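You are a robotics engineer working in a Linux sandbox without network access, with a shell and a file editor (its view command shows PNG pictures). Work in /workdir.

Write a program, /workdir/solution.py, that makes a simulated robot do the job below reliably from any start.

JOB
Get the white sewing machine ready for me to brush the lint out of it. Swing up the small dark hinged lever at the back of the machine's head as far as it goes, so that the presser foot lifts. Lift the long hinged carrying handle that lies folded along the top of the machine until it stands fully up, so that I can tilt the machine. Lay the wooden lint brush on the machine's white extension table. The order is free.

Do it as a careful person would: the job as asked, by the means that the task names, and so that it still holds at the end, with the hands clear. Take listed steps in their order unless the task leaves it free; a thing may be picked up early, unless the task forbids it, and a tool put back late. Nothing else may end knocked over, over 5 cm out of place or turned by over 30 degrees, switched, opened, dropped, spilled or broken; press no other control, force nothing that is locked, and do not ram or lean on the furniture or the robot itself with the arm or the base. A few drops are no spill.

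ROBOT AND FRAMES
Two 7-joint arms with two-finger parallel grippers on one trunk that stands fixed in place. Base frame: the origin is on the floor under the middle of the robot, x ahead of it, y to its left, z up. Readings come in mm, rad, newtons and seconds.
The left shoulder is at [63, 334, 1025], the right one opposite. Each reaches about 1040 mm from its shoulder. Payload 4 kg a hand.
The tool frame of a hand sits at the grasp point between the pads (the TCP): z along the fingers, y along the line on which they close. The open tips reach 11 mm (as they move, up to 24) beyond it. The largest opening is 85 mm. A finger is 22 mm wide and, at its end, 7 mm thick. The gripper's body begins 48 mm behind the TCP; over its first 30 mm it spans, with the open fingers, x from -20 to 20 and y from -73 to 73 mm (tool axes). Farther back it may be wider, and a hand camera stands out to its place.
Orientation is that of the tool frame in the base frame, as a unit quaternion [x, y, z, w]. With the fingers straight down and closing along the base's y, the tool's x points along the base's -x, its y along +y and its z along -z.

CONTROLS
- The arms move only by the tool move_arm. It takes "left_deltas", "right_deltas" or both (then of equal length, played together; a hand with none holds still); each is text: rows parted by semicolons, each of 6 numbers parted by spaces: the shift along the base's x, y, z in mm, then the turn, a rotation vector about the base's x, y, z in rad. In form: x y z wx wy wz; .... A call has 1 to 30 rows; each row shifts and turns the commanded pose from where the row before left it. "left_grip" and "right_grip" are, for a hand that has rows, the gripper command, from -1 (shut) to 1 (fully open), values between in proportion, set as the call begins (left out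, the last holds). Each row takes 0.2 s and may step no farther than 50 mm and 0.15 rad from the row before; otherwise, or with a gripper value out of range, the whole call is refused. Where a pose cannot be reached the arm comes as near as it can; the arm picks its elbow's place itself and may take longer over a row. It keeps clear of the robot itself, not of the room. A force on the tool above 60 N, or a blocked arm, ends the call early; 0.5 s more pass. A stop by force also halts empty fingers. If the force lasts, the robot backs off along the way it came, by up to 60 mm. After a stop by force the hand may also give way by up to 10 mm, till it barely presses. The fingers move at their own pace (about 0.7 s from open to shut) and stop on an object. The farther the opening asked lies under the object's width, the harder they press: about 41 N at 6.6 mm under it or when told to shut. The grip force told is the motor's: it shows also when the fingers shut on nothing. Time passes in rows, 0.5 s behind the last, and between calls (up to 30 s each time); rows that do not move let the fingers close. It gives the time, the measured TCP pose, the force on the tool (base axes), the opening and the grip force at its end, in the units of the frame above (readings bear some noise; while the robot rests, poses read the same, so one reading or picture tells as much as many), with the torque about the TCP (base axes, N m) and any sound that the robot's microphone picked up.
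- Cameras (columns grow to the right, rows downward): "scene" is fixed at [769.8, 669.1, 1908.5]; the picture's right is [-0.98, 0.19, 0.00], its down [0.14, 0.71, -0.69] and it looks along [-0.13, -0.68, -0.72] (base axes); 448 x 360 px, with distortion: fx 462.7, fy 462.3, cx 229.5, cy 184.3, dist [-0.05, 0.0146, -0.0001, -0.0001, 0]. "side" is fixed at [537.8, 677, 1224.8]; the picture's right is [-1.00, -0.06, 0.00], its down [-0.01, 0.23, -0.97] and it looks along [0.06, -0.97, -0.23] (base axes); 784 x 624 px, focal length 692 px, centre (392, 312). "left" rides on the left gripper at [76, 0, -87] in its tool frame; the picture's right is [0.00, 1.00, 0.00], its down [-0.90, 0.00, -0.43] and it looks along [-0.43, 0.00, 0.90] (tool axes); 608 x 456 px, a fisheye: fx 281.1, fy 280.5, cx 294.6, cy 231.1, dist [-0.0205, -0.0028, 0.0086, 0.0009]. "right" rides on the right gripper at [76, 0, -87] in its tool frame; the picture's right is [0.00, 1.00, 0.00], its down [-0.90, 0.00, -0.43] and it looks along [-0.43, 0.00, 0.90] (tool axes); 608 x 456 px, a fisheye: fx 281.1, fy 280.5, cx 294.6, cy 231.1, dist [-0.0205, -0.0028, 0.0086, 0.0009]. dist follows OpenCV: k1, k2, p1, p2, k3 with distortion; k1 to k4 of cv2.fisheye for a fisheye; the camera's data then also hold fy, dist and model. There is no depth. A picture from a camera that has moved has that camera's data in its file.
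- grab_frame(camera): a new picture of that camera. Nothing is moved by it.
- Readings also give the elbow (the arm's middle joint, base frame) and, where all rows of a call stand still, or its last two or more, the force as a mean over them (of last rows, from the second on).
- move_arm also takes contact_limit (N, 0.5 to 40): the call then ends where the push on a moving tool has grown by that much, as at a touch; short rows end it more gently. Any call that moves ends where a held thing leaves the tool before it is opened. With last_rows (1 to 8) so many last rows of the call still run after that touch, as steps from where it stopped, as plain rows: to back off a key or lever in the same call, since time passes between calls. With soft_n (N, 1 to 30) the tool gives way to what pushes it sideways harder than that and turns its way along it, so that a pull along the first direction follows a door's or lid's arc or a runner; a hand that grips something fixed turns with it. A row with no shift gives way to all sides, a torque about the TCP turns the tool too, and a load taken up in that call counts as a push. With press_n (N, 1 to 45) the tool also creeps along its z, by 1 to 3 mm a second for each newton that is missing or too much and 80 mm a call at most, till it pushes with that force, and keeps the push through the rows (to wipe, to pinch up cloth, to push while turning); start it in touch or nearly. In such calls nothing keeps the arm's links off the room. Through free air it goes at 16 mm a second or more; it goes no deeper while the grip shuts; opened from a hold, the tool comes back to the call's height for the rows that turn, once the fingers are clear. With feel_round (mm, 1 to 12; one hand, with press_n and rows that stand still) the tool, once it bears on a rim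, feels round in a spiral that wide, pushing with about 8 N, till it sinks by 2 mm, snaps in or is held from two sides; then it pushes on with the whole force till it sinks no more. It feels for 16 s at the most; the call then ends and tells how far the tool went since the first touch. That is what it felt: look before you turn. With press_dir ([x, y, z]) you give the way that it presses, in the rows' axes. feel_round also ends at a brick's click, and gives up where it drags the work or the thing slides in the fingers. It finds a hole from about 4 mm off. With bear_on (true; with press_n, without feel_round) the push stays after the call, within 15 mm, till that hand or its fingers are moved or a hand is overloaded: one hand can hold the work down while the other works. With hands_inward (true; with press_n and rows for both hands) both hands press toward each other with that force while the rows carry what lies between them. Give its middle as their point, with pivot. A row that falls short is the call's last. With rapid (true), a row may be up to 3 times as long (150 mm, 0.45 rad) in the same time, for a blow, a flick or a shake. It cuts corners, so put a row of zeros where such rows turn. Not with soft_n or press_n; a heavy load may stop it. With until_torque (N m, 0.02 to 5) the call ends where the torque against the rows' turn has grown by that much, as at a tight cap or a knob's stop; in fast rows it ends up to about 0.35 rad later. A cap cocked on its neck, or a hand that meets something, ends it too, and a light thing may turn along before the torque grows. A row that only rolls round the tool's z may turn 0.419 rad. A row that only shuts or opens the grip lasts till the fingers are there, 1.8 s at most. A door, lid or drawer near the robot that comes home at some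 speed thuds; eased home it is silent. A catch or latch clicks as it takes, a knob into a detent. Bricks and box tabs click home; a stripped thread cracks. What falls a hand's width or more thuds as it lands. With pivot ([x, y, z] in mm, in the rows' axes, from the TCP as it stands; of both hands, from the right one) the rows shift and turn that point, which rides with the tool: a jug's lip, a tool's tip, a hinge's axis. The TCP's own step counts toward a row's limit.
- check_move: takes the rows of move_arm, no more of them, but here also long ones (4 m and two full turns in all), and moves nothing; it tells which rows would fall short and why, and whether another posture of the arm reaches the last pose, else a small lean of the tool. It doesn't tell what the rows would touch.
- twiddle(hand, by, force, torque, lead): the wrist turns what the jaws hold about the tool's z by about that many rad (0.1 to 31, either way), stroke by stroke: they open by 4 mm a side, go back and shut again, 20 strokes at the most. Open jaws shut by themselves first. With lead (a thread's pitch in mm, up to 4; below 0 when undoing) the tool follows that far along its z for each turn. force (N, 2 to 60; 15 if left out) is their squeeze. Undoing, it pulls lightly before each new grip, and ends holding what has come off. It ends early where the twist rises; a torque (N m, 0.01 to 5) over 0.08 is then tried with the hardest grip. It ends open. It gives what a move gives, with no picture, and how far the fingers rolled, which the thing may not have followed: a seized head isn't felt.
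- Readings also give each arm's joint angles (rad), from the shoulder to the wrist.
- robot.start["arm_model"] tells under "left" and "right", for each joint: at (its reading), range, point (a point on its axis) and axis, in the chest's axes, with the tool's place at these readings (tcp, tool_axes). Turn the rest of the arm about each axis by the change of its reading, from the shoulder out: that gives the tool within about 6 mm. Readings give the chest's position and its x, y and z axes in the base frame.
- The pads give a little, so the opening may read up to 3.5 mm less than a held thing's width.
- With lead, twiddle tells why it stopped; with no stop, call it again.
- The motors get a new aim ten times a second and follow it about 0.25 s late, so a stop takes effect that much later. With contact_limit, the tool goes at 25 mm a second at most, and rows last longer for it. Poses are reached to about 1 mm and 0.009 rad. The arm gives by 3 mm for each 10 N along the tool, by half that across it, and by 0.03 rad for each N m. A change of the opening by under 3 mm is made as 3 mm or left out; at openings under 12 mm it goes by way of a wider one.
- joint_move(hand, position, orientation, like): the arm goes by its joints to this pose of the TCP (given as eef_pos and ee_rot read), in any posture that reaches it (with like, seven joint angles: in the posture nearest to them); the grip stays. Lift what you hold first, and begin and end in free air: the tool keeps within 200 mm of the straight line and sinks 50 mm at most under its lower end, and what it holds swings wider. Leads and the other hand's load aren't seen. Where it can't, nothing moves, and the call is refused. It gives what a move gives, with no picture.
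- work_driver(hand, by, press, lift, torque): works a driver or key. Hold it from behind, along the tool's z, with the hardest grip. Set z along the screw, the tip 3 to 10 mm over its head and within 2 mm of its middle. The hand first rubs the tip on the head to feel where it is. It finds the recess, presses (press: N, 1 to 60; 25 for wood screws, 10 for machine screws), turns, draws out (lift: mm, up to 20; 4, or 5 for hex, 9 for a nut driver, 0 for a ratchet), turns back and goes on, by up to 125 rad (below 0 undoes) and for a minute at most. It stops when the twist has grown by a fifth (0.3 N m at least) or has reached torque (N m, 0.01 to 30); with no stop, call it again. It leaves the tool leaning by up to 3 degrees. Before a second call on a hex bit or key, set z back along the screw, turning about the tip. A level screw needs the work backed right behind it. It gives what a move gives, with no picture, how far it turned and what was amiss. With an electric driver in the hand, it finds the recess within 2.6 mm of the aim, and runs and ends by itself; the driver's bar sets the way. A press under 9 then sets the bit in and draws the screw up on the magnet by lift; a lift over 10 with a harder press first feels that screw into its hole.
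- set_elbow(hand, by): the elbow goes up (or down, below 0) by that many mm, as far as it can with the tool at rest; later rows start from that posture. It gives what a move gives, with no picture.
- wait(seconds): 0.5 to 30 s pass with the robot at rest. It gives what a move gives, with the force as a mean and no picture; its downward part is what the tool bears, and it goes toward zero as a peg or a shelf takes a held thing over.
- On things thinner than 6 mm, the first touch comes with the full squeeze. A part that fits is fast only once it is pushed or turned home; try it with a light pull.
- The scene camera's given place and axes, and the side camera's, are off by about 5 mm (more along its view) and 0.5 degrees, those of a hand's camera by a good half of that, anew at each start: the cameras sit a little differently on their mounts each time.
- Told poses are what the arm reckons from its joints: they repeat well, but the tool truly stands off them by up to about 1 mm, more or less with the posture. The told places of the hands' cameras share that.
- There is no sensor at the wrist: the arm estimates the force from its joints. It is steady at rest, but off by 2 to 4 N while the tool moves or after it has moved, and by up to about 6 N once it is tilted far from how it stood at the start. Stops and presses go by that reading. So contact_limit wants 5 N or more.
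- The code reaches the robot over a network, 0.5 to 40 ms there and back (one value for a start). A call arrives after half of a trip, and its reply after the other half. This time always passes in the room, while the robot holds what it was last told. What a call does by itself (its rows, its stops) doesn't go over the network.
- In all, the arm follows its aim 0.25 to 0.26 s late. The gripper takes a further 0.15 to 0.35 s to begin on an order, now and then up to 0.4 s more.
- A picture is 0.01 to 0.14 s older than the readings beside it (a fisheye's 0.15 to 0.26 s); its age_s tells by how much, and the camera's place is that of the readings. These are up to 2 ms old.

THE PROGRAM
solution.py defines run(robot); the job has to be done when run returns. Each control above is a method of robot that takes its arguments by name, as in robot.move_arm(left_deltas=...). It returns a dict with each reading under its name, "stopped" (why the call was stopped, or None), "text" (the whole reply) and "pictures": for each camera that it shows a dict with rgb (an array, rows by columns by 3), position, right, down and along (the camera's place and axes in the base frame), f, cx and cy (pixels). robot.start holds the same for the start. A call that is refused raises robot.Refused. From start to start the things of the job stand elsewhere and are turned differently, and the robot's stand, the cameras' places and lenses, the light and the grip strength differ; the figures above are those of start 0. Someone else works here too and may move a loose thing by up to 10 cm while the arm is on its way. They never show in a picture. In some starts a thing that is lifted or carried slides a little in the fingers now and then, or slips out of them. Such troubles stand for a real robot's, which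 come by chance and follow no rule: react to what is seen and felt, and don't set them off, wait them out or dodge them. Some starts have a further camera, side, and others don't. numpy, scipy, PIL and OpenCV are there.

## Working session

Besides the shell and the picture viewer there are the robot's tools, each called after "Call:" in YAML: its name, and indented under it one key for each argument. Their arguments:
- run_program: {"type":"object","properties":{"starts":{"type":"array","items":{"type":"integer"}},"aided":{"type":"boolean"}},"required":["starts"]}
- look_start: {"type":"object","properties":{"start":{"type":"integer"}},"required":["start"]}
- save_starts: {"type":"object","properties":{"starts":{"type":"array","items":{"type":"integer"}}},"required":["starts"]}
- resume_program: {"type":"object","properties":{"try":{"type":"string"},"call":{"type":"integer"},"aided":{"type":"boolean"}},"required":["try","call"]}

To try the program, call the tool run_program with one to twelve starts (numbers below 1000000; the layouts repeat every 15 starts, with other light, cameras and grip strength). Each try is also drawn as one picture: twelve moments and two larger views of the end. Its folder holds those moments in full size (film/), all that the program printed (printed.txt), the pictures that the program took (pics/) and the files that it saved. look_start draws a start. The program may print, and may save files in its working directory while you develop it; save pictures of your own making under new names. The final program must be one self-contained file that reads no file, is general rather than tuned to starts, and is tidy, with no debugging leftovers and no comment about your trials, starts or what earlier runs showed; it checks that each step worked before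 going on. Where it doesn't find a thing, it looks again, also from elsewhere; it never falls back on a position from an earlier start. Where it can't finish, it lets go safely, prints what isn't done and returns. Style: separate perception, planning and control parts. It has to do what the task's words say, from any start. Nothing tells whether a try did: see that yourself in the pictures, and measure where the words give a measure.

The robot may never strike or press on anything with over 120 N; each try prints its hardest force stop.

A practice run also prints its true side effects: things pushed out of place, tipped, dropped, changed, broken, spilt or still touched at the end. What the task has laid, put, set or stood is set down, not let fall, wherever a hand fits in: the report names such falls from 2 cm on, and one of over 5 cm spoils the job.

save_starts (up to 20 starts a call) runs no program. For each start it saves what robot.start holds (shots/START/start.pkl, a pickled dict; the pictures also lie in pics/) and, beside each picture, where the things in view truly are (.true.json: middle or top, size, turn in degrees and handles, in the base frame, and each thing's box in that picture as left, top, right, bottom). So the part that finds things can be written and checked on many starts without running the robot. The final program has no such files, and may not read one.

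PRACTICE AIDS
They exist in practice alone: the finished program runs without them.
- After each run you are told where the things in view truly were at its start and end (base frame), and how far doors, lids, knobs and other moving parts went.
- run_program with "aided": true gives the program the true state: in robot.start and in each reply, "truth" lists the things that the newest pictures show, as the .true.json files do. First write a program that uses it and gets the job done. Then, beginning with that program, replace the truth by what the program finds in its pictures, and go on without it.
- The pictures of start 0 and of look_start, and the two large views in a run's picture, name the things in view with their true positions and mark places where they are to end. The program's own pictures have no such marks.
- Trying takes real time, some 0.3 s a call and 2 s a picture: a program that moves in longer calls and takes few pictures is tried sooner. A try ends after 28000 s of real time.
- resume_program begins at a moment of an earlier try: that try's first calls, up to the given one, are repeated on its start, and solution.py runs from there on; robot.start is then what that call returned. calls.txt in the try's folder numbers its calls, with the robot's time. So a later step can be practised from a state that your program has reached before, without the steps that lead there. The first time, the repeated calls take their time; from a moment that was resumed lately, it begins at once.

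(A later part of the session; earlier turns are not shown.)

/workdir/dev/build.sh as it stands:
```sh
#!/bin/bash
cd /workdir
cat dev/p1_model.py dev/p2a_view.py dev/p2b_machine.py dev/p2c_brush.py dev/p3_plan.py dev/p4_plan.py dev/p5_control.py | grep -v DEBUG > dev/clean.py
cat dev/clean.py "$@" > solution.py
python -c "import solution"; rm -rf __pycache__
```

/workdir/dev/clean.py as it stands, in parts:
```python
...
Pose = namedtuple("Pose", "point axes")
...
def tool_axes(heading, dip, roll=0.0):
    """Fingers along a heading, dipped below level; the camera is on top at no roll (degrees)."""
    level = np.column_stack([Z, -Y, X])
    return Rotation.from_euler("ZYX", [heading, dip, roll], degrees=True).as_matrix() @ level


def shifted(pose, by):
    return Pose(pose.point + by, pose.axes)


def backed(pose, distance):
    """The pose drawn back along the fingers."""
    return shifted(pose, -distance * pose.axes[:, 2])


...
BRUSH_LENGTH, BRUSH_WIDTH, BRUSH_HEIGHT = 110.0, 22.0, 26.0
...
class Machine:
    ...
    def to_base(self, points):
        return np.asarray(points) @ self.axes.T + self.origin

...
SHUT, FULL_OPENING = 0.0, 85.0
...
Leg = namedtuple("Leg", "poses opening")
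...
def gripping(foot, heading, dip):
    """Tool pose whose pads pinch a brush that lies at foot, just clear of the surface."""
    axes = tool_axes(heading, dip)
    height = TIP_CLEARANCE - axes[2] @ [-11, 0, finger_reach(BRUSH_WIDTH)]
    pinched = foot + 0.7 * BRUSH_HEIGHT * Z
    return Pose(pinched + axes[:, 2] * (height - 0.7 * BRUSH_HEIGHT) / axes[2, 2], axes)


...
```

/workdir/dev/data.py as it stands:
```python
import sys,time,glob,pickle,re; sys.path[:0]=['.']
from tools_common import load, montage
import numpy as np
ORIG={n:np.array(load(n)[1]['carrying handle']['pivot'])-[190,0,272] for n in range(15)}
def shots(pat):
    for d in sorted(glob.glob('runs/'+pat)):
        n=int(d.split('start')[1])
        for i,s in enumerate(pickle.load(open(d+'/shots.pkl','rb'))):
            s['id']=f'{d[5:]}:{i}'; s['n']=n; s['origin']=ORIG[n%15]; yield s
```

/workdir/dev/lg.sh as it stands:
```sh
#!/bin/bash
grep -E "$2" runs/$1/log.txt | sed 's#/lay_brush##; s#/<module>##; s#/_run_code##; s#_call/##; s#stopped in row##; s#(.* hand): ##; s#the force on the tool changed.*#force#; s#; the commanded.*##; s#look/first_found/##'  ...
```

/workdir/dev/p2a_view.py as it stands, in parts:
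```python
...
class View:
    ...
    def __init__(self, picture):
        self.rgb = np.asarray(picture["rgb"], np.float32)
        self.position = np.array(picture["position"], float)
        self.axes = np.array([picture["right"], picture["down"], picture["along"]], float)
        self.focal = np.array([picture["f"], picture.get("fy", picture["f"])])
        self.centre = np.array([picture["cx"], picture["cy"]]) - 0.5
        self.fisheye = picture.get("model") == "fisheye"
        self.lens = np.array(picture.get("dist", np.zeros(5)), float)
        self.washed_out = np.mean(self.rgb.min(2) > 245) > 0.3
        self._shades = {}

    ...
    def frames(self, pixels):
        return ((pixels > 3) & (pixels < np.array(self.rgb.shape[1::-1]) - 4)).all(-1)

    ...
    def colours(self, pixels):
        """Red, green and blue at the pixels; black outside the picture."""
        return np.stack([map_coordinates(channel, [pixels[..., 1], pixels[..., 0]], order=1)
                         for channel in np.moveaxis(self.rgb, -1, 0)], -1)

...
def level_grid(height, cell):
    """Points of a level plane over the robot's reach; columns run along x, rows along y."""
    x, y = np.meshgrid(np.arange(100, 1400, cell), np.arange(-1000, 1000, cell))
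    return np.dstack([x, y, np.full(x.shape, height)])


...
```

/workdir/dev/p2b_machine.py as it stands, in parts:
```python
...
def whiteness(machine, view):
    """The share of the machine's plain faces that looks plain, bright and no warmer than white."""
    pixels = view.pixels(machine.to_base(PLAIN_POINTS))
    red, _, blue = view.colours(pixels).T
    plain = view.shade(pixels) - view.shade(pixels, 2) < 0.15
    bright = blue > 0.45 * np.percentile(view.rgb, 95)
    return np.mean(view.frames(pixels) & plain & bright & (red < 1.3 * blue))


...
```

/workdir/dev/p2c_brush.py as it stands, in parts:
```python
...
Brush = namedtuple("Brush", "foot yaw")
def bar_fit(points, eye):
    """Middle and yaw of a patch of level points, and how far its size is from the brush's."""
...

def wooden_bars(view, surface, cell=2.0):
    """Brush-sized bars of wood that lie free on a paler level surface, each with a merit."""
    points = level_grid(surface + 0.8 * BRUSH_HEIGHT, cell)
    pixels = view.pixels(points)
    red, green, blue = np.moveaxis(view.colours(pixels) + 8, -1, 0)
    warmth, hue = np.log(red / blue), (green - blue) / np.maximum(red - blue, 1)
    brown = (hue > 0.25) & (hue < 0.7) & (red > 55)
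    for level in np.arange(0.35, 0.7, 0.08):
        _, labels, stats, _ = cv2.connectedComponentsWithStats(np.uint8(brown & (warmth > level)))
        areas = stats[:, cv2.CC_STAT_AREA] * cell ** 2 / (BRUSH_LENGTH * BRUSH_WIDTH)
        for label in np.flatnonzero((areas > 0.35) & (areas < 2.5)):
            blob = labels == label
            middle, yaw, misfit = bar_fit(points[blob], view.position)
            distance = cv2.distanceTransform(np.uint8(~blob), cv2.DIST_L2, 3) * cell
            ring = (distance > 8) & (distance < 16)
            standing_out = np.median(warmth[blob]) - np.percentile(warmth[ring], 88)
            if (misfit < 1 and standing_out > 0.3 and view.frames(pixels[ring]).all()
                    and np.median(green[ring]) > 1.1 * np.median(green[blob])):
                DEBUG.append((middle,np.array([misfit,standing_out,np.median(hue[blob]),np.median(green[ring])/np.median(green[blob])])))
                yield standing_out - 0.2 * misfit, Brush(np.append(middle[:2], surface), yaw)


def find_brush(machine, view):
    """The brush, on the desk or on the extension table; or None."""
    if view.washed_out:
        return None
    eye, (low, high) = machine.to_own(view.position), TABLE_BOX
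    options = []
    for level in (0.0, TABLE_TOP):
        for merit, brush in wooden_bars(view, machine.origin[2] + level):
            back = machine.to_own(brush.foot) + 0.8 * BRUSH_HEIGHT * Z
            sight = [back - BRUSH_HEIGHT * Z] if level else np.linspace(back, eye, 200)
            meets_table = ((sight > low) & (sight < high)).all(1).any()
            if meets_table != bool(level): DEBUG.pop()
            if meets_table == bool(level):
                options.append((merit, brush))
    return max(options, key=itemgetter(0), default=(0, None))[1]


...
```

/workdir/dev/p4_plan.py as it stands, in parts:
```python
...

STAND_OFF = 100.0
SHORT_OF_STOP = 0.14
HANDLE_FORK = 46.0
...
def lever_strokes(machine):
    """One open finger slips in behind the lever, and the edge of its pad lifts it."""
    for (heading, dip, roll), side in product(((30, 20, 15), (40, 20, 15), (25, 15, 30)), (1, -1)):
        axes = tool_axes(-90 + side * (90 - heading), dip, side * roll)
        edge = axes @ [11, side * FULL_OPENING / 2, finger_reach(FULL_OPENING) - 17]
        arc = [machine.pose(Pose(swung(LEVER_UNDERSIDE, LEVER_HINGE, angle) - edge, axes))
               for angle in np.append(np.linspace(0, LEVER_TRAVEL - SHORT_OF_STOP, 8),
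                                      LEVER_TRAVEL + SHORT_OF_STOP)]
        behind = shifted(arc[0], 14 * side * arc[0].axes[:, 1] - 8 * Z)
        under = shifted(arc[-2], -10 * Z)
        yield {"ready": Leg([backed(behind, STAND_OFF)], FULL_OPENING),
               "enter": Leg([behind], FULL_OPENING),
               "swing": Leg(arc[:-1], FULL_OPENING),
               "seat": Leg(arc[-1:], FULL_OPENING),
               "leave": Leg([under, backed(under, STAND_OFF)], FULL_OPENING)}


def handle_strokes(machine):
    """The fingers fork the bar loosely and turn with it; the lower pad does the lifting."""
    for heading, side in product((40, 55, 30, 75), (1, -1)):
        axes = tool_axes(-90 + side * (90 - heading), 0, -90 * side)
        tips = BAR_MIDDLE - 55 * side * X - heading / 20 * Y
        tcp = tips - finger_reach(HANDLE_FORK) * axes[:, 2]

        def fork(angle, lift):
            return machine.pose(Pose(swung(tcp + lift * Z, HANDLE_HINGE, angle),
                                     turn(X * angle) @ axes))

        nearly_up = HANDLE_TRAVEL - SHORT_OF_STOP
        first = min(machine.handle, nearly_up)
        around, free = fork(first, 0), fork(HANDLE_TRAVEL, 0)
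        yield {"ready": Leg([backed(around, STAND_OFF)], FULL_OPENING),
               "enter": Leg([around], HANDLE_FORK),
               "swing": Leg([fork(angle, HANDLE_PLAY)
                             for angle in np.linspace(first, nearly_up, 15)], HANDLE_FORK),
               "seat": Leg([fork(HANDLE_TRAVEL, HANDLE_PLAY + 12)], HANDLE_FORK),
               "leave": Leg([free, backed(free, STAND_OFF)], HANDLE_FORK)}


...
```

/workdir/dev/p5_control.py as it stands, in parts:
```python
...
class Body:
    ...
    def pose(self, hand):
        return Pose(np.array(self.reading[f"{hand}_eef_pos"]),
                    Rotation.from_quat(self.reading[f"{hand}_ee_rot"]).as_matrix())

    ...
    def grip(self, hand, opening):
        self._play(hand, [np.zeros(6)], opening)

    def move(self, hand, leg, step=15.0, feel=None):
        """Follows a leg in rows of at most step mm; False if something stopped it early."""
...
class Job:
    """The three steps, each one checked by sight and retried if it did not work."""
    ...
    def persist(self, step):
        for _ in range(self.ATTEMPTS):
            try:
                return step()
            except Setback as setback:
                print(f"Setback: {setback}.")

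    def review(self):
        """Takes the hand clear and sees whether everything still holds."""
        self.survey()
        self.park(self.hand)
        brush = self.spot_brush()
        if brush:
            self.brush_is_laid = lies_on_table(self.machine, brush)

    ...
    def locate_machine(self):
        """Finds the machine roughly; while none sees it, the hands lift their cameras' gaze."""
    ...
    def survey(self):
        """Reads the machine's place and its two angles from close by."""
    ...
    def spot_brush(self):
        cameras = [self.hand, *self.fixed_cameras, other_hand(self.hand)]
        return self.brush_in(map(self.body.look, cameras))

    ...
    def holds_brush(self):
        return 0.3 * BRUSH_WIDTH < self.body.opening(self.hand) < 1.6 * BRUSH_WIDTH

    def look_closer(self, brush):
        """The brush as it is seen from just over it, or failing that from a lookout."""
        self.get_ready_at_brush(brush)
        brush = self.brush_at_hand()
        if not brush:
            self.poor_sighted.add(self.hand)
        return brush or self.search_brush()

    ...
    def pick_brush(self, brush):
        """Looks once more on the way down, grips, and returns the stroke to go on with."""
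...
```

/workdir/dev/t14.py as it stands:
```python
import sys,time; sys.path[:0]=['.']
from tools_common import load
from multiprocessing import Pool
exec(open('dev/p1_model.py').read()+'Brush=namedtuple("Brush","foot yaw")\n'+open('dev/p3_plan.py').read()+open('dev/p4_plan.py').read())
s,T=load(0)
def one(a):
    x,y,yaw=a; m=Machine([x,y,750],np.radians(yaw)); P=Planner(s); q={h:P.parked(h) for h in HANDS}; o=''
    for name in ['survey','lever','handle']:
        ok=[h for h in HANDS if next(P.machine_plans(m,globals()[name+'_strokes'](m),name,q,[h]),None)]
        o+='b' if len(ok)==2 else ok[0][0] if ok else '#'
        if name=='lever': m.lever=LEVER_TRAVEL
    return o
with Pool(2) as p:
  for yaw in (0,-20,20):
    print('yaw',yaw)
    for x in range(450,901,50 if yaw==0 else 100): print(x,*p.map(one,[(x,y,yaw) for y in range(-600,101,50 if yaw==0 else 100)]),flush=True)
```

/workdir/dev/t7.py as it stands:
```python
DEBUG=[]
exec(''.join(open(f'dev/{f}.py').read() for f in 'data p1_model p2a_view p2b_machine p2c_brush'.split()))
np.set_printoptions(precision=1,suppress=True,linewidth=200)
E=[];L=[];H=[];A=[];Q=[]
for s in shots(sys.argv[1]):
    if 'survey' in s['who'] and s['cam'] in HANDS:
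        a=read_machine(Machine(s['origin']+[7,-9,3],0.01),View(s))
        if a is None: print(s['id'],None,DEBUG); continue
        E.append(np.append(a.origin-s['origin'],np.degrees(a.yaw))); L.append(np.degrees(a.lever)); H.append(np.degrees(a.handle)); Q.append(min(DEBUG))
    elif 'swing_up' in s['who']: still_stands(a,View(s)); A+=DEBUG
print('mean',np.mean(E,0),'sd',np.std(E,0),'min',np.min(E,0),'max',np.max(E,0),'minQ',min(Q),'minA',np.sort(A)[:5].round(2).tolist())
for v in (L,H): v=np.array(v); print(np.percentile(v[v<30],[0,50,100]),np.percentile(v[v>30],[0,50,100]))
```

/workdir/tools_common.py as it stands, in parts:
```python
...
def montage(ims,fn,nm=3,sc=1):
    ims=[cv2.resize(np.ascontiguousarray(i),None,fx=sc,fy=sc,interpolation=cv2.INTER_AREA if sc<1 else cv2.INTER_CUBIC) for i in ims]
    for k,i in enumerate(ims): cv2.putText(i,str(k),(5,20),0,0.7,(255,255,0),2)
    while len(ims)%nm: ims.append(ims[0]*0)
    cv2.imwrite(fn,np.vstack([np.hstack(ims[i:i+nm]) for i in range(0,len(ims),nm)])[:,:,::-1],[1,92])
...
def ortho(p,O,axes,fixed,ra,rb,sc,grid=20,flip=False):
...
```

```bash
cd /workdir && python - <<'EOF'
def sub(f,a,b):
    s=open(f).read(); assert s.count(a)==1,(f,a,s.count(a)); open(f,'w').write(s.replace(a,b))
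f='dev/p4_plan.py'
sub(f,'((30, 20, 15), (40, 20, 15), (25, 15, 30))','LEVER_APPROACHES')
sub(f,'(40, 55, 30, 75)','HANDLE_APPROACHES')
sub(f,'''STAND_OFF = 100.0
''','''# How the fingers may point, in degrees from the hinge's axis; for the lever also dip and roll.
LEVER_APPROACHES = ((30, 20, 15), (40, 20, 15), (25, 15, 30), (52, 28, 15))
HANDLE_APPROACHES = (40, 55, 30, 75, 25)

STAND_OFF = 100.0
''')
EOF
python dev/t14.py; cat > dev/p8_alt.py <<'EOF'

LEVER_APPROACHES=LEVER_APPROACHES[::-1]; HANDLE_APPROACHES=HANDLE_APPROACHES[::-1]
EOF
dev/build.sh dev/p8_alt.py dev/p9_debug.py
```

```text
yaw 0
450 brr bbr bbr bbr bbr bbr bbb bbb bbb bbb bbb bbb llb llb llb
500 brr bbr bbr bbr bbr bbr bbr bbb bbb bbb bbb bbb bbb llb llb
550 brr bbr bbr bbr bbr bbr bbr bbb bbb bbb bbb bbb bbb bbb lbb
600 brr brr bbr bbr bbr bbr bbr bbr bbb bbb bbb bbb bbb lbb lbb
650 brr brr bbr bbr bbr bbr bbr bbr bbb bbb bbb bbb bbb lbb lll
700 brr brr brr bbr bbr bbr bbr bbr bbr bbb bbb bbb bbb lbl lll
750 brr brr brr brr bbr bbr bbr bbr bbr bbr bbb bbb lbl lll lll
800 brr brr brr brr brr bbr bbr bbr bbr bbr bbr bbl lll lll lll
850 rrr brr brr brr brr brr bbr bbr bbr bbr bb# ll# ll# lll lll
900 rr# rr# brr brr brr brr brr bbr bb# bb# ll# ll# ll# ll# ll#
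yaw -20
450 bbr bbr bbr bbb bbb lbb llb lll
550 brr bbr bbr bbb bbb bbb llb lll
650 brr bbr bbr bbr bbb lbb lll lll
750 rrr brr bbr bbr lbr lll lll lll
850 rrr rrr brr lb# ll# ll# lll lll
yaw 20
450 rrr bbr bbr bbr bbb bbb bbb bll
550 brr bbr bbr bbr bbb bbb bbr blb
650 brr brr bbr bbr bbr bbb bbb bbb
750 brr brr bbr bbr bbr bbr bbb bbb
850 rr# brr brr bbr bbr bbr bbr bl#
```

Call:
run_program:
  starts: [71,97,51]

```text
start 71: the program ran to its end; ended at 155 s after 66 calls; force stops 0; side effects: none; picture: runs/015_start71/film.png
truly, at the start (base frame, mm): presser foot lever middle [744.0, -376.0, 904.0], turned to 0.5 degrees (shut 0.0, open 60.0); carrying handle middle [942.0, -353.0, 1022.0], turned to -0.0 degrees (shut 0.0, open 88.0); lint brush middle [881.0, -93.0, 763.0], turned -8.0 degrees; extension table top top [600.0, -440.0, 830.0], turned 180.0 degrees
truly, at the end (base frame, mm): presser foot lever middle [744.0, -350.0, 940.0], turned to 59.6 degrees (shut 0.0, open 60.0); carrying handle middle [942.0, -398.0, 1069.0], turned to 88.0 degrees (shut 0.0, open 88.0); lint brush middle [586.0, -426.0, 843.0], turned -34.0 degrees; extension table top top [600.0, -440.0, 830.0], turned 180.0 degrees; start-stop key middle [705.0, -465.0, 1041.0], slid to -0.0 (shut 0.0, open 2.0); foot pressure wheel middle [687.0, -402.0, 993.0], turned to 0.0 degrees (shut 0.0, open 90.0); thread tension knob middle [799.0, -450.0, 1044.0], turned to 60.0 degrees (shut 0.0, open 120.0)
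truly, parts that move: presser foot lever turns from 0 (shut) to 60 (open) degrees: 0.5 at the start, 0.5 to 60 on the way, 59.6 at the end; carrying handle turns from 0 (shut) to 88 (open) degrees: -0 at the start, -0 to 88 on the way, 88 at the end; start-stop key slides from 0 (shut) to 2 (open) mm: -0 at the start, -0 to -0 on the way, -0 at the end; foot pressure wheel turns from 0 (shut) to 90 (open) degrees: 0 at the start, 0 to 0 on the way, 0 at the end; thread tension knob turns from 0 (shut) to 120 (open) degrees: 60 at the start, 60 to 60 on the way, 60 at the end; presser foot slides from 0 (shut) to 9 (open) mm: 0.1 at the start, 0.1 to 9 on the way, 8.9 at the end; presser foot sole slides from 0 (shut) to 2 (open) mm: 1.8 at the start, 1.8 to 2.1 on the way, 2.1 at the end; bobbin winder spindle turns from 0 (shut) to 360 (open) degrees: 0 at the start, 0 to 0 on the way, -0 at the end

start 97: the program ran to its end; ended at 146 s after 64 calls; force stops 0; side effects: none; picture: runs/015_start97/film.png
truly, at the start (base frame, mm): presser foot lever middle [744.0, -426.0, 904.0], turned to 0.5 degrees (shut 0.0, open 60.0); carrying handle middle [942.0, -403.0, 1022.0], turned to -0.0 degrees (shut 0.0, open 88.0); lint brush middle [859.0, -221.0, 763.0], turned -37.0 degrees; extension table top top [600.0, -490.0, 830.0], turned 180.0 degrees; foot pressure wheel middle [687.0, -452.0, 993.0], turned to 0.0 degrees (shut 0.0, open 90.0); start-stop key middle [705.0, -515.0, 1041.0], slid to -0.0 (shut 0.0, open 2.0)
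truly, at the end (base frame, mm): presser foot lever middle [744.0, -400.0, 940.0], turned to 59.6 degrees (shut 0.0, open 60.0); carrying handle middle [942.0, -447.0, 1069.0], turned to 86.8 degrees (shut 0.0, open 88.0); lint brush middle [583.0, -475.0, 843.0], turned -61.0 degrees; extension table top top [600.0, -490.0, 830.0], turned 180.0 degrees; start-stop key middle [705.0, -515.0, 1041.0], slid to -0.0 (shut 0.0, open 2.0); foot pressure wheel middle [687.0, -452.0, 993.0], turned to 0.0 degrees (shut 0.0, open 90.0); thread tension knob middle [799.0, -500.0, 1044.0], turned to 60.0 degrees (shut 0.0, open 120.0)
truly, parts that move: presser foot lever turns from 0 (shut) to 60 (open) degrees: 0.5 at the start, 0.5 to 60 on the way, 59.6 at the end; carrying handle turns from 0 (shut) to 88 (open) degrees: -0 at the start, -0 to 88 on the way, 86.8 at the end; foot pressure wheel turns from 0 (shut) to 90 (open) degrees: 0 at the start, 0 to 0 on the way, 0 at the end; start-stop key slides from 0 (shut) to 2 (open) mm: -0 at the start, -0 to -0 on the way, -0 at the end; thread tension knob turns from 0 (shut) to 120 (open) degrees: 60 at the start, 60 to 60 on the way, 60 at the end; needle bar slides from 0 (shut) to 27 (open) mm: 0 at the start, 0 to 0.7 on the way, 0.7 at the end; presser foot slides from 0 (shut) to 9 (open) mm: 0.1 at the start, 0.1 to 9 on the way, 8.9 at the end; presser foot sole slides from 0 (shut) to 2 (open) mm: 1.8 at the start, 1.8 to 2.1 on the way, 2.1 at the end

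start 51: the program ran to its end; ended at 161 s after 69 calls; force stops 0; side effects: none; picture: runs/015_start51/film.png
truly, at the start (base frame, mm): presser foot lever middle [644.0, -76.0, 904.0], turned to 0.5 degrees (shut 0.0, open 60.0); carrying handle middle [842.0, -53.0, 1022.0], turned to -0.0 degrees (shut 0.0, open 88.0); lint brush middle [819.0, 139.0, 763.0], turned -18.0 degrees; extension table top top [500.0, -140.0, 830.0], turned 180.0 degrees; start-stop key middle [605.0, -165.0, 1041.0], slid to -0.0 (shut 0.0, open 2.0); foot pressure wheel middle [587.0, -102.0, 993.0], turned to 0.0 degrees (shut 0.0, open 90.0); thread tension knob middle [699.0, -150.0, 1044.0], turned to 60.0 degrees (shut 0.0, open 120.0); needle bar middle [631.0, -142.0, 880.0], slid to 0.0 (shut 0.0, open 27.0); presser foot middle [632.0, -127.0, 860.0], slid to 0.1 (shut 0.0, open 9.0); extension table middle [632.0, -141.0, 790.0], turned 180.0 degrees
truly, at the end (base frame, mm): presser foot lever middle [644.0, -50.0, 940.0], turned to 59.6 degrees (shut 0.0, open 60.0); carrying handle middle [842.0, -98.0, 1069.0], turned to 88.0 degrees (shut 0.0, open 88.0); lint brush middle [488.0, -127.0, 843.0], turned -51.0 degrees; extension table top top [500.0, -140.0, 830.0], turned 180.0 degrees; start-stop key middle [605.0, -165.0, 1041.0], slid to -0.0 (shut 0.0, open 2.0)
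truly, parts that move: presser foot lever turns from 0 (shut) to 60 (open) degrees: 0.5 at the start, 0.5 to 60 on the way, 59.6 at the end; carrying handle turns from 0 (shut) to 88 (open) degrees: -0 at the start, -0 to 88 on the way, 88 at the end; start-stop key slides from 0 (shut) to 2 (open) mm: -0 at the start, -0 to -0 on the way, -0 at the end; foot pressure wheel turns from 0 (shut) to 90 (open) degrees: 0 at the start, 0 to 0 on the way, 0 at the end; thread tension knob turns from 0 (shut) to 120 (open) degrees: 60 at the start, 60 to 60 on the way, 60 at the end; needle bar slides from 0 (shut) to 27 (open) mm: 0 at the start, 0 to 0.5 on the way, 0.5 at the end; presser foot slides from 0 (shut) to 9 (open) mm: 0.1 at the start, 0.1 to 9 on the way, 8.9 at the end; presser foot sole slides from 0 (shut) to 2 (open) mm: 1.8 at the start, 1.8 to 2.1 on the way, 2.1 at the end
```

```bash
cd /workdir && dev/lg.sh 015_start97 'swing_up|peak' | grep -v -E 'shot|move_joints' | cut -c1-130; python dev/t7.py '015_start97';  python dev/t7.py '015_start71'; python dev/t7.py '015_start51';  dev/lg.sh 015_start71 'raise_ha|peak' | grep -v -E 'shot|move_joints' | cut -c1-130; dev/lg.sh 015_start51 'raise_ha|peak' | grep -v -E 'shot|move_joints' | cut -c1-130
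```

```text
10 24.7 right move/swing_up/raise_lever [769.0, -404.6, 873.7] F [3.8, 2.3, -0.7] w 85.1   
11 30.4 right move/swing_up/raise_lever [781.4, -359.8, 927.1] F [2.5, 2.8, -1.5] w 85.1  click 
12 34.2 right move/ease/swing_up/raise_lever [781.1, -359.5, 935.7] F [0.8, 1.9, -3.5] w 85.1    16 force
13 36.3 right move/ease/swing_up/raise_lever [780.9, -359.1, 935.9] F [-0.1, 2.4, -5.0] w 85.1    8 force
14 40.0 right move/swing_up/raise_lever [726.3, -291.5, 963.9] F [1.1, 0.9, -1.3] w 85.1   
15 40.7 right grip/swing_up/raise_lever [726.3, -290.5, 963.9] F [1.3, 1.1, -1.4] w 85.1   
23 58.1 right move/swing_up/raise_handle [866.5, -388.3, 1025.3] F [-2.2, 1.8, -0.2] w 46.1   
24 64.6 right move/swing_up/raise_handle [867.1, -445.8, 1087.9] F [1.3, 3.9, 0.6] w 46.4   
25 65.5 right move/swing_up/raise_handle [867.0, -451.3, 1087.6] F [1.0, 6.6, 1.7] w 46.8   
26 71.4 right move/ease/swing_up/raise_handle [867.2, -461.9, 1087.2] F [1.6, 4.9, 1.2] w 46.8    27 force
27 74.7 right move/ease/swing_up/raise_handle [867.0, -462.1, 1086.8] F [0.7, 3.4, 1.8] w 46.8    14 force
28 78.2 right move/swing_up/raise_handle [775.8, -446.7, 1124.4] F [-1.8, 2.8, -1.4] w 46.4   
29 79.5 right grip/swing_up/raise_handle [775.9, -446.3, 1124.3] F [-0.2, 4.3, -0.6] w 85.1   
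peak 6.9
mean [-2.2  0.8  2.3  0.3] sd [0.3 0.2 0.4 0.1] min [-2.5  0.6  1.8  0.2] max [-1.8  1.1  2.6  0.4] minQ 0.8888888888888888 minA [0.79, 0.9]
[1.2 1.2 1.2] [59.2 59.8 59.8]
[0.5 0.6 0.7] [86.5 86.6 86.6]
mean [ 1.1 -1.9 -0.  -0. ] sd [0.  0.2 0.2 0. ] min [ 1.1 -2.1 -0.3 -0.1] max [ 1.2 -1.6  0.2  0. ] minQ 0.8888888888888888 minA [0.63, 0.92]
[0.8 0.8 0.8] [59.  59.5 59.8]
[-0.2 -0.2 -0.1] [87.1 87.3 87.5]
mean [ 2.4 -1.8 -3.9  0.1] sd [0.2 0.3 0.3 0. ] min [ 2.  -2.2 -4.4  0.1] max [ 2.6 -1.5 -3.6  0.2] minQ 0.8888888888888888 minA [0.64, 0.92]
[0.4 0.4 0.4] [59.3 59.5 59.8]
[-0.1  0.1  0.2] [87.4 87.4 87.5]
24 60.6 right move/swing_up/raise_handle [870.2, -341.4, 1021.1] F [-3.7, 1.6, -4.3] w 46.5   
25 67.1 right move/swing_up/raise_handle [870.2, -399.0, 1084.6] F [-1.7, 3.9, -2.6] w 46.5   
26 68.1 right move/swing_up/raise_handle [869.5, -405.5, 1083.5] F [-5.3, 2.1, -5.1] w 46.5   
27 71.0 right move/ease/swing_up/raise_handle [870.0, -406.6, 1083.7] F [-3.8, 3.2, -3.1] w 46.5    12 force
28 74.5 right move/swing_up/raise_handle [778.6, -398.7, 1123.6] F [-2.2, 0.9, -3.5] w 46.5   
29 75.8 right grip/swing_up/raise_handle [778.8, -398.7, 1123.7] F [-2.4, 0.7, -4.1] w 85.2   
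peak 9.2
27 66.4 left move/swing_up/raise_handle [771.4, -41.0, 1017.6] F [0.7, -0.8, 3.5] w 46.4   
28 73.0 left move/swing_up/raise_handle [770.8, -98.8, 1082.5] F [3.1, 2.9, 2.5] w 46.4   
29 73.9 left move/swing_up/raise_handle [770.8, -105.1, 1081.7] F [0.6, 1.4, 5.3] w 46.4   
30 75.9 left move/ease/swing_up/raise_handle [770.6, -105.0, 1081.2] F [1.9, 2.2, 2.2] w 46.4    7 force
31 79.4 left move/swing_up/raise_handle [680.1, -99.2, 1117.2] F [2.2, -0.5, 1.0] w 46.4   
32 80.8 left grip/swing_up/raise_handle [680.1, -99.1, 1117.3] F [2.2, -0.5, 1.0] w 85.1   
peak 5.5
```

```bash
cd /workdir && python - <<'EOF'
import sys; sys.path[:0]=['.','dev']
from data import *
from tools_common import ortho
ims=[]
for s in list(shots('015*'))+list(shots('008_start11[03]')):
    if s['who'].startswith('look/swing_up/raise_handle'): ims.append(ortho(s,s['origin'],(0,1),275,(40,330),(-20,90),3.5))
montage(ims[1:4],'v/a.jpg',1,1)
EOF
```

```text
(no output)
```

View /workdir/v/a.jpg

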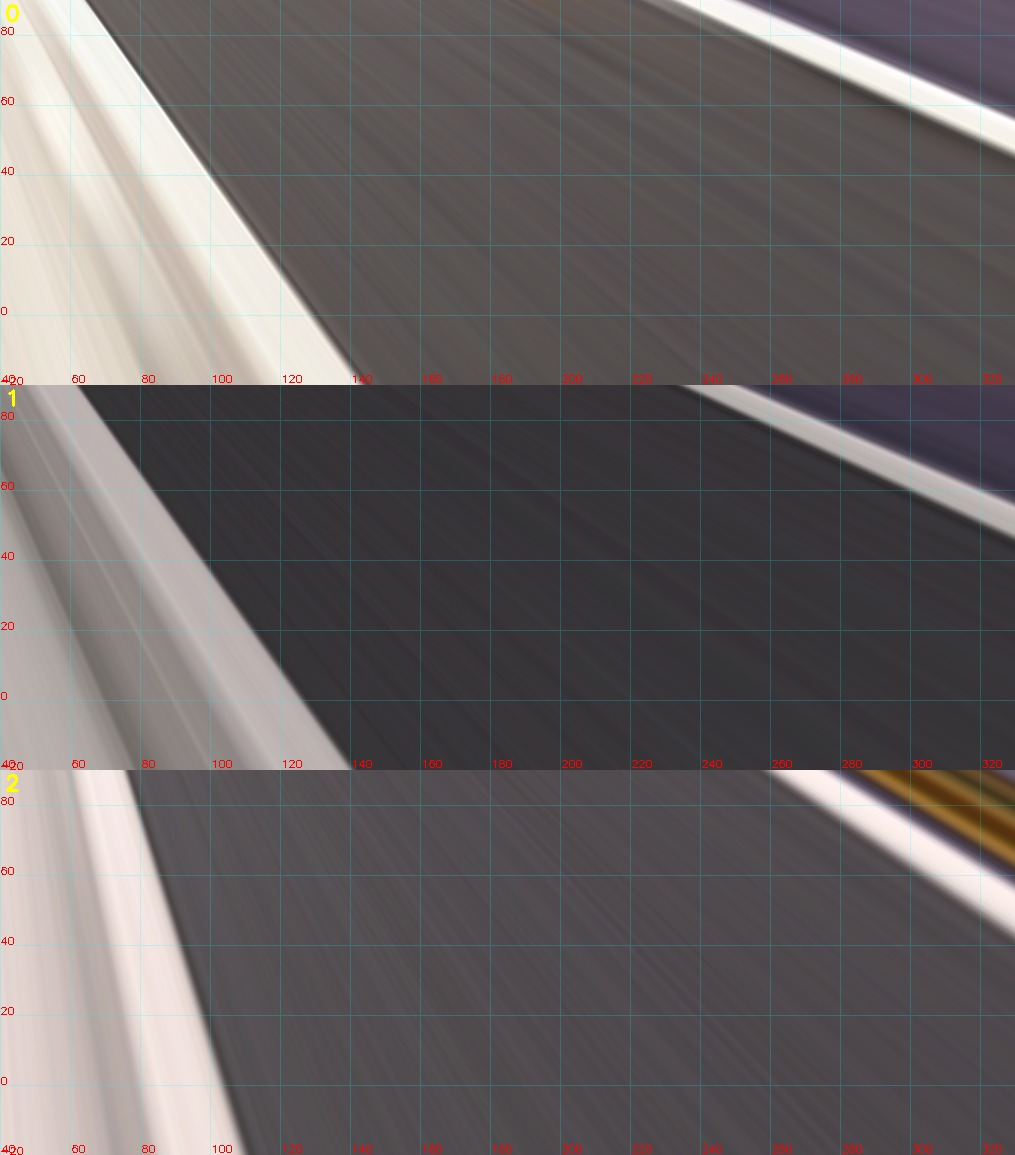

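```bash
cd /workdir && python - <<'EOF'
import sys; sys.path[:0]=['.','dev']
from data import *
from tools_common import ortho
ims=[]
for s in list(shots('015_start71'))+list(shots('010_start16')):
    if ('survey/swing_up/raise_handle' in s['who'] and s['cam']=='right' and s['n']==71) or (s['cam']=='side' and len(ims)<2): ims.append(ortho(s,s['origin'],(0,2),5,(40,350),(255,350),3.2))
montage(ims,'v/a.jpg',1,1)
EOF
for r in runs/008* runs/010*; do grep -E 'move/(ease/)?swing_up/raise_ha' $r/log.txt | awk '{print $3,$5,$6,$7}' | tail -3 | paste -sd' '; done
```

```text
right [870.0, -211.9, 1088.6] right [870.0, -212.6, 1088.3] right [793.1, -200.2, 1151.0]
right [673.9, -111.6, 1079.7] right [674.1, -111.8, 1078.9] right [596.7, -97.8, 1143.7]
right [770.1, -308.3, 1087.5] right [770.1, -309.1, 1087.0] right [694.3, -296.0, 1152.1]
right [820.4, -262.0, 1090.6] right [820.1, -262.6, 1090.0] right [744.3, -243.2, 1155.0]
right [718.9, -161.1, 1091.0] right [719.0, -161.9, 1090.4] right [641.5, -145.9, 1153.8]
right [870.9, -411.1, 1090.3] right [870.9, -411.6, 1089.9] right [794.3, -397.4, 1155.5]
right [725.2, -361.8, 1085.6] right [725.4, -362.1, 1085.3] right [649.2, -347.0, 1149.2]
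right [868.8, -211.6, 1093.2] right [868.7, -212.0, 1093.0] right [792.2, -199.5, 1157.6]
left [723.3, -162.2, 1085.5] left [723.1, -162.5, 1085.1] left [645.4, -147.5, 1150.4]
```

View /workdir/v/a.jpg

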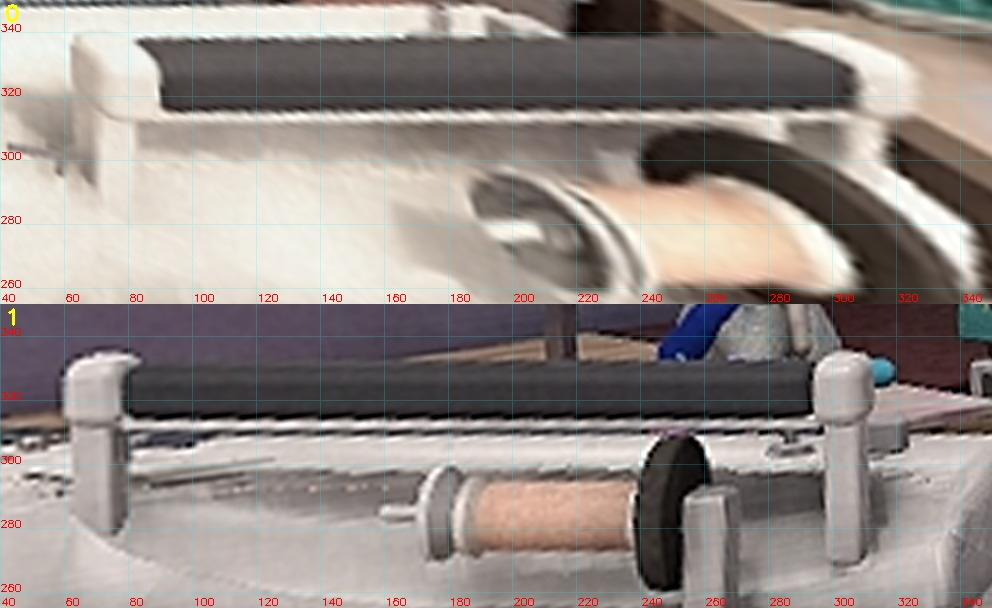

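```bash
cd /workdir && python - <<'EOF'
def sub(f,a,b):
    s=open(f).read(); assert s.count(a)==1,(f,a,s.count(a)); open(f,'w').write(s.replace(a,b))
f='dev/p4_plan.py'
sub(f,'''# How the fingers may point, in degrees from the hinge's axis; for the lever also dip and roll.
LEVER_APPROACHES = ((30, 20, 15), (40, 20, 15), (25, 15, 30), (52, 28, 15))
HANDLE_APPROACHES = (40, 55, 30, 75, 25)
''','''# The fingers' heading against the hinge's axis, their dip and their roll (degrees).
LEVER_APPROACHES = ((30, 20, 15), (40, 20, 15), (25, 15, 30), (52, 28, 15))
# The heading, and the tips' distance from the bar's middle: a flat palm has to clear the bar's end.
HANDLE_APPROACHES = ((40, 55), (55, 55), (30, 85), (75, 55), (25, 88))
''')
sub(f,'for heading, side in product(HANDLE_APPROACHES','for (heading, along), side in product(HANDLE_APPROACHES')
sub(f,'BAR_MIDDLE - 55 * side * X','BAR_MIDDLE - along * side * X')
EOF
cat > dev/p8_alt.py <<'EOF'

def run(robot):
    global HANDLE_APPROACHES
    HANDLE_APPROACHES=HANDLE_APPROACHES[{-34:2}.get(round(robot.start['left_eef_pos'][1]),4):]
    job=Job(robot); job.locate_machine(); job.survey(); job.persist(job.raise_handle); print(HANDLE_APPROACHES)
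EOF
dev/build.sh dev/p8_alt.py dev/p9_debug.py
```

```text
(no output)
```

Call:
run_program:
  starts: [97,7]

```text
start 97: the program ran to its end; ended at 58 s after 21 calls; force stops 0; side effects: presser lever was not taken as far as it goes; picture: runs/016_start97/film.png
truly, at the start (base frame, mm): presser foot lever middle [744.0, -426.0, 904.0], turned to 0.5 degrees (shut 0.0, open 60.0); carrying handle middle [942.0, -403.0, 1022.0], turned to -0.0 degrees (shut 0.0, open 88.0); lint brush middle [859.0, -221.0, 763.0], turned -37.0 degrees; extension table top top [600.0, -490.0, 830.0], turned 180.0 degrees; foot pressure wheel middle [687.0, -452.0, 993.0], turned to 0.0 degrees (shut 0.0, open 90.0); start-stop key middle [705.0, -515.0, 1041.0], slid to -0.0 (shut 0.0, open 2.0)
truly, at the end (base frame, mm): presser foot lever middle [744.0, -426.0, 904.0], turned to 0.7 degrees (shut 0.0, open 60.0); carrying handle middle [942.0, -448.0, 1069.0], turned to 88.0 degrees (shut 0.0, open 88.0); lint brush middle [859.0, -221.0, 763.0], turned -37.0 degrees; extension table top top [600.0, -490.0, 830.0], turned 180.0 degrees; foot pressure wheel middle [687.0, -452.0, 993.0], turned to 0.0 degrees (shut 0.0, open 90.0); start-stop key middle [705.0, -515.0, 1041.0], slid to -0.0 (shut 0.0, open 2.0); thread tension knob middle [799.0, -500.0, 1044.0], turned to 60.0 degrees (shut 0.0, open 120.0); spool cap middle [943.0, -432.0, 1039.0], turned 90.0 degrees; needle bar middle [731.0, -492.0, 880.0], slid to 0.4 (shut 0.0, open 27.0); presser foot middle [732.0, -477.0, 860.0], slid to 0.1 (shut 0.0, open 9.0); peach thread spool middle [978.0, -432.0, 1038.0], turned 91.0 degrees; presser foot sole middle [732.0, -489.0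, 832.0], slid to 1.8 (shut 0.0, open 2.0); extension table middle [732.0, -491.0, 790.0], turned 180.0 degrees; sewing machine middle [885.0, -470.0, 906.0], turned 180.0 degrees; upper mermaid body piece middle [728.0, -544.0, 831.0], its own corners [[744.0, -481.0, 831.0], [712.0, -481.0, 831.0], [714.0, -600.0, 831.0], [751.0, -588.0, 831.0]], 100% lying open; teal tail piece middle [744.0, -87.0, 750.0], its own corners [[772.0, 25.0, 750.0], [689.0, 13.0, 750.0], [738.0, -192.0, 750.0], [796.0, -184.0, 750.0]], 100% lying open
truly, parts that move: presser foot lever turns from 0 (shut) to 60 (open) degrees: 0.5 at the start, 0.5 to 0.7 on the way, 0.7 at the end; carrying handle turns from 0 (shut) to 88 (open) degrees: -0 at the start, -0 to 88 on the way, 88 at the end; foot pressure wheel turns from 0 (shut) to 90 (open) degrees: 0 at the start, 0 to 0 on the way, 0 at the end; start-stop key slides from 0 (shut) to 2 (open) mm: -0 at the start, -0 to -0 on the way, -0 at the end; thread tension knob turns from 0 (shut) to 120 (open) degrees: 60 at the start, 60 to 60 on the way, 60 at the end; needle bar slides from 0 (shut) to 27 (open) mm: 0 at the start, 0 to 0.4 on the way, 0.4 at the end; presser foot slides from 0 (shut) to 9 (open) mm: 0.1 at the start, 0.1 to 0.1 on the way, 0.1 at the end; presser foot sole slides from 0 (shut) to 2 (open) mm: 1.8 at the start, 1.8 to 1.8 on the way, 1.8 at the end
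((25, 88),)

start 7: the program ran to its end; ended at 54 s after 20 calls; force stops 0; side effects: presser lever was not taken as far as it goes; picture: runs/016_start7/film.png
truly, at the start (base frame, mm): presser foot lever middle [744.0, -426.0, 904.0], turned to 0.5 degrees (shut 0.0, open 60.0); carrying handle middle [942.0, -403.0, 1022.0], turned to -0.0 degrees (shut 0.0, open 88.0); lint brush middle [859.0, -221.0, 763.0], turned -37.0 degrees; extension table top top [600.0, -490.0, 830.0], turned 180.0 degrees; start-stop key middle [705.0, -515.0, 1041.0], slid to -0.0 (shut 0.0, open 2.0); foot pressure wheel middle [687.0, -452.0, 993.0], turned to 0.0 degrees (shut 0.0, open 90.0)
truly, at the end (base frame, mm): presser foot lever middle [744.0, -426.0, 904.0], turned to 0.7 degrees (shut 0.0, open 60.0); carrying handle middle [942.0, -448.0, 1069.0], turned to 88.0 degrees (shut 0.0, open 88.0); lint brush middle [859.0, -221.0, 763.0], turned -37.0 degrees; extension table top top [600.0, -490.0, 830.0], turned 180.0 degrees; foot pressure wheel middle [687.0, -452.0, 993.0], turned to 0.0 degrees (shut 0.0, open 90.0); start-stop key middle [705.0, -515.0, 1041.0], slid to -0.0 (shut 0.0, open 2.0); thread tension knob middle [799.0, -500.0, 1044.0], turned to 60.0 degrees (shut 0.0, open 120.0); spool cap middle [943.0, -432.0, 1039.0], turned 90.0 degrees; presser foot middle [732.0, -477.0, 860.0], slid to 0.1 (shut 0.0, open 9.0); peach thread spool middle [978.0, -432.0, 1038.0], turned 91.0 degrees; presser foot sole middle [732.0, -490.0, 832.0], slid to 1.8 (shut 0.0, open 2.0); extension table middle [732.0, -491.0, 790.0], turned 180.0 degrees; sewing machine middle [885.0, -470.0, 906.0], turned 180.0 degrees; upper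 mermaid body piece middle [728.0, -544.0, 831.0], its own corners [[744.0, -482.0, 831.0], [712.0, -482.0, 831.0], [714.0, -601.0, 831.0], [751.0, -588.0, 831.0]], 100% lying open; teal tail piece middle [744.0, -87.0, 750.0], its own corners [[772.0, 25.0, 750.0], [689.0, 13.0, 750.0], [738.0, -192.0, 750.0], [796.0, -184.0, 750.0]], 100% lying open; bobbin winder spindle middle [1022.0, -514.0, 1046.0], turned to -0.0 degrees (shut 0.0, open 360.0)
truly, parts that move: presser foot lever turns from 0 (shut) to 60 (open) degrees: 0.5 at the start, 0.5 to 0.7 on the way, 0.7 at the end; carrying handle turns from 0 (shut) to 88 (open) degrees: -0 at the start, -0 to 88 on the way, 88 at the end; start-stop key slides from 0 (shut) to 2 (open) mm: -0 at the start, -0 to -0 on the way, -0 at the end; foot pressure wheel turns from 0 (shut) to 90 (open) degrees: 0 at the start, 0 to 0 on the way, 0 at the end; thread tension knob turns from 0 (shut) to 120 (open) degrees: 60 at the start, 60 to 60 on the way, 60 at the end; presser foot slides from 0 (shut) to 9 (open) mm: 0.1 at the start, 0.1 to 0.1 on the way, 0.1 at the end; presser foot sole slides from 0 (shut) to 2 (open) mm: 1.8 at the start, 1.8 to 1.8 on the way, 1.8 at the end; bobbin winder spindle turns from 0 (shut) to 360 (open) degrees: 0 at the start, 0 to 0 on the way, -0 at the end
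((30, 85), (75, 55), (25, 88))
```

```bash
cd /workdir && for r in 016_start97 016_start7; do dev/lg.sh $r 'raise_ha|peak' | grep -v -E 'shot|move_joints' | cut -c1-130; done
```

```text
11 29.4 right move/swing_up/raise_handle [833.3, -390.0, 1024.6] F [0.1, 2.7, 0.4] w 46.1   
12 35.9 right move/swing_up/raise_handle [833.7, -444.6, 1086.4] F [0.4, 4.9, -1.0] w 46.4   
13 37.6 right move/swing_up/raise_handle [833.3, -451.0, 1085.8] F [-0.2, 1.5, 0.3] w 46.4   
14 42.4 right move/ease/swing_up/raise_handle [833.5, -460.9, 1084.9] F [-1.4, 5.8, 1.2] w 46.8    21 force
15 45.8 right move/ease/swing_up/raise_handle [833.4, -461.4, 1084.3] F [-1.9, 4.2, -0.1] w 46.8    14 force
16 50.1 right move/swing_up/raise_handle [743.0, -447.0, 1127.3] F [-0.8, 1.8, 1.1] w 46.4   
17 51.4 right grip/swing_up/raise_handle [743.0, -446.9, 1127.4] F [-0.8, 1.8, 1.0] w 85.1   
peak 6.1
10 27.0 right move/swing_up/raise_handle [843.3, -389.0, 1018.9] F [0.8, 2.9, 1.9] w 46.0   
11 33.6 right move/swing_up/raise_handle [843.0, -447.0, 1081.5] F [1.7, 2.6, 1.3] w 46.0   
12 34.5 right move/swing_up/raise_handle [843.3, -452.1, 1081.0] F [1.6, 3.8, 1.7] w 46.4   
13 38.7 right move/ease/swing_up/raise_handle [843.6, -460.8, 1080.1] F [1.9, 5.4, 1.2] w 46.4    18 force
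14 42.2 right move/ease/swing_up/raise_handle [843.7, -461.7, 1079.4] F [2.7, 4.5, -1.7] w 46.4    15 force
15 45.7 right move/swing_up/raise_handle [755.3, -447.6, 1129.4] F [1.2, 1.7, -0.9] w 46.0   
16 47.0 right grip/swing_up/raise_handle [756.2, -447.0, 1129.7] F [0.5, 0.5, -0.5] w 85.1   
peak 5.8
```

```bash
cd /workdir && python - <<'EOF'
def sub(f,a,b):
    s=open(f).read(); assert s.count(a)==1,(f,a,s.count(a)); open(f,'w').write(s.replace(a,b))
f='dev/p2c_brush.py'
s=open(f).read()
a=s.index('def wooden_bars'); b=s.index('def find_brush')
s=s[:a]+'''def patches(mask, cell):
    """The mask's patches of about the brush's area, each with a ring of its surroundings."""
    _, labels, stats, _ = cv2.connectedComponentsWithStats(np.uint8(mask))
    areas = stats[:, cv2.CC_STAT_AREA] * cell ** 2 / (BRUSH_LENGTH * BRUSH_WIDTH)
    for label in np.flatnonzero((areas > 0.35) & (areas < 2.5)):
        distance = cv2.distanceTransform(np.uint8(labels != label), cv2.DIST_L2, 3) * cell
        yield labels == label, (distance > 8) & (distance < 16)


def wooden_bars(view, surface, cell=2.0):
    """Brush-sized bars of wood that lie free on a paler level surface, each with a merit.

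    Dark bristles hide part of the wood when the brush lies on its back, so they may count too.
    """
    points = level_grid(surface + 0.8 * BRUSH_HEIGHT, cell)
    pixels = view.pixels(points)
    red, green, blue = np.moveaxis(view.colours(pixels) + 8, -1, 0)
    warmth, hue = np.log(red / blue), (green - blue) / np.maximum(red - blue, 1)
    brown = (hue > 0.25) & (hue < 0.7) & (red > 55)
    dark = green < 0.33 * view.white
    for level, bristles in product(np.arange(0.35, 0.7, 0.08), (False, True)):
        wood = brown & (warmth > level)
        for patch, ring in patches(wood | (dark & bristles), cell):
            middle, yaw, misfit = bar_fit(points[patch], view.position)
            standing_out = np.median((warmth * wood)[patch]) - np.percentile(warmth[ring], 88)
            if (misfit < 1 and standing_out > 0.3 and view.frames(pixels[ring]).all()
                    and np.median(green[ring]) > 1.1 * np.median(green[patch])):
                DEBUG.append((middle,np.array([misfit,standing_out,wood[patch].mean(),bristles])))
                merit = standing_out - 0.2 * misfit - 0.1 * bristles
                yield merit, Brush(np.append(middle[:2], surface), yaw)


'''+s[b:]
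open(f,'w').write(s)
sub('dev/p2a_view.py','''        self.washed_out =''','''        self.white = np.percentile(self.rgb, 95)
        self.washed_out =''')
sub('dev/p2b_machine.py','0.45 * np.percentile(view.rgb, 95)','0.45 * view.white')
EOF
cat > dev/p8_back.py <<'EOF'

# ---------------- development only: tips the brush onto its back and lets the job fetch it
def run(robot):
    global place_legs,brush_grips
    job=Job(robot); job.locate_machine(); job.survey(); real=place_legs,brush_grips
    def fake(machine,grip,spot,heading):
        over=gripping(machine.to_base([-130,260,110]),heading,80)
        ax=tool_axes(heading,grip.dip+108)
        down=backed(Pose(machine.to_base([-100,240,68]),ax),15)
        return {"cross":Leg([over,shifted(down,60*Z)],SHUT),"lower":Leg([down],SHUT)}
    place_legs=fake; brush_grips=lambda b:(g for g in real[1](b) if g.dip<=35)
    st=job.pick_brush(job.look_closer(job.spot_brush()))
    for k in list(st)[3:]: job.body.move(job.hand,st[k],20)
    print('held',job.holds_brush())
    job.body.grip(job.hand,70); job.body.move(job.hand,Leg([shifted(job.body.pose(job.hand),120*Z)],85))
    place_legs,brush_grips=real
    job.persist(job.lay_brush); job.review(); print('laid',job.brush_is_laid)
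EOF
dev/build.sh dev/p8_back.py dev/p9_debug.py
```

```text
(no output)
```

Call:
run_program:
  starts: [0]

```text
start 0: the program ran to its end; ended at 164 s after 82 calls; force stops 0; side effects: presser lever was not taken as far as it goes; picture: runs/017_start0/film.png
truly, at the start (base frame, mm): presser foot lever middle [694.0, -226.0, 904.0], turned to 0.5 degrees (shut 0.0, open 60.0); carrying handle middle [892.0, -203.0, 1022.0], turned to -0.0 degrees (shut 0.0, open 88.0); lint brush middle [698.0, -43.0, 763.0], turned -11.0 degrees; extension table top top [550.0, -290.0, 830.0], turned 180.0 degrees; foot pressure wheel middle [637.0, -252.0, 993.0], turned to 0.0 degrees (shut 0.0, open 90.0); start-stop key middle [655.0, -315.0, 1041.0], slid to -0.0 (shut 0.0, open 2.0)
truly, at the end (base frame, mm): presser foot lever middle [694.0, -226.0, 904.0], turned to 0.7 degrees (shut 0.0, open 60.0); carrying handle middle [892.0, -203.0, 1022.0], turned to -0.0 degrees (shut 0.0, open 88.0); lint brush middle [537.0, -231.0, 843.0], turned 130.0 degrees; extension table top top [550.0, -290.0, 830.0], turned 180.0 degrees; start-stop key middle [655.0, -315.0, 1041.0], slid to -0.0 (shut 0.0, open 2.0); foot pressure wheel middle [637.0, -252.0, 993.0], turned to 0.0 degrees (shut 0.0, open 90.0); thread tension knob middle [749.0, -300.0, 1044.0], turned to 60.0 degrees (shut 0.0, open 120.0)
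truly, parts that move: presser foot lever turns from 0 (shut) to 60 (open) degrees: 0.5 at the start, 0.5 to 0.7 on the way, 0.7 at the end; carrying handle turns from 0 (shut) to 88 (open) degrees: -0 at the start, -0 to -0 on the way, -0 at the end; foot pressure wheel turns from 0 (shut) to 90 (open) degrees: 0 at the start, 0 to 0 on the way, 0 at the end; start-stop key slides from 0 (shut) to 2 (open) mm: -0 at the start, -0 to -0 on the way, -0 at the end; thread tension knob turns from 0 (shut) to 120 (open) degrees: 60 at the start, 60 to 60 on the way, 60 at the end; needle bar slides from 0 (shut) to 27 (open) mm: 0 at the start, 0 to 0.2 on the way, 0.2 at the end; presser foot slides from 0 (shut) to 9 (open) mm: 0.1 at the start, 0.1 to 0.1 on the way, 0.1 at the end; presser foot sole slides from 0 (shut) to 2 (open) mm: 1.8 at the start, 1.8 to 1.8 on the way, 1.8 at the end
held True
Setback: the fingers missed the brush.
laid True
```

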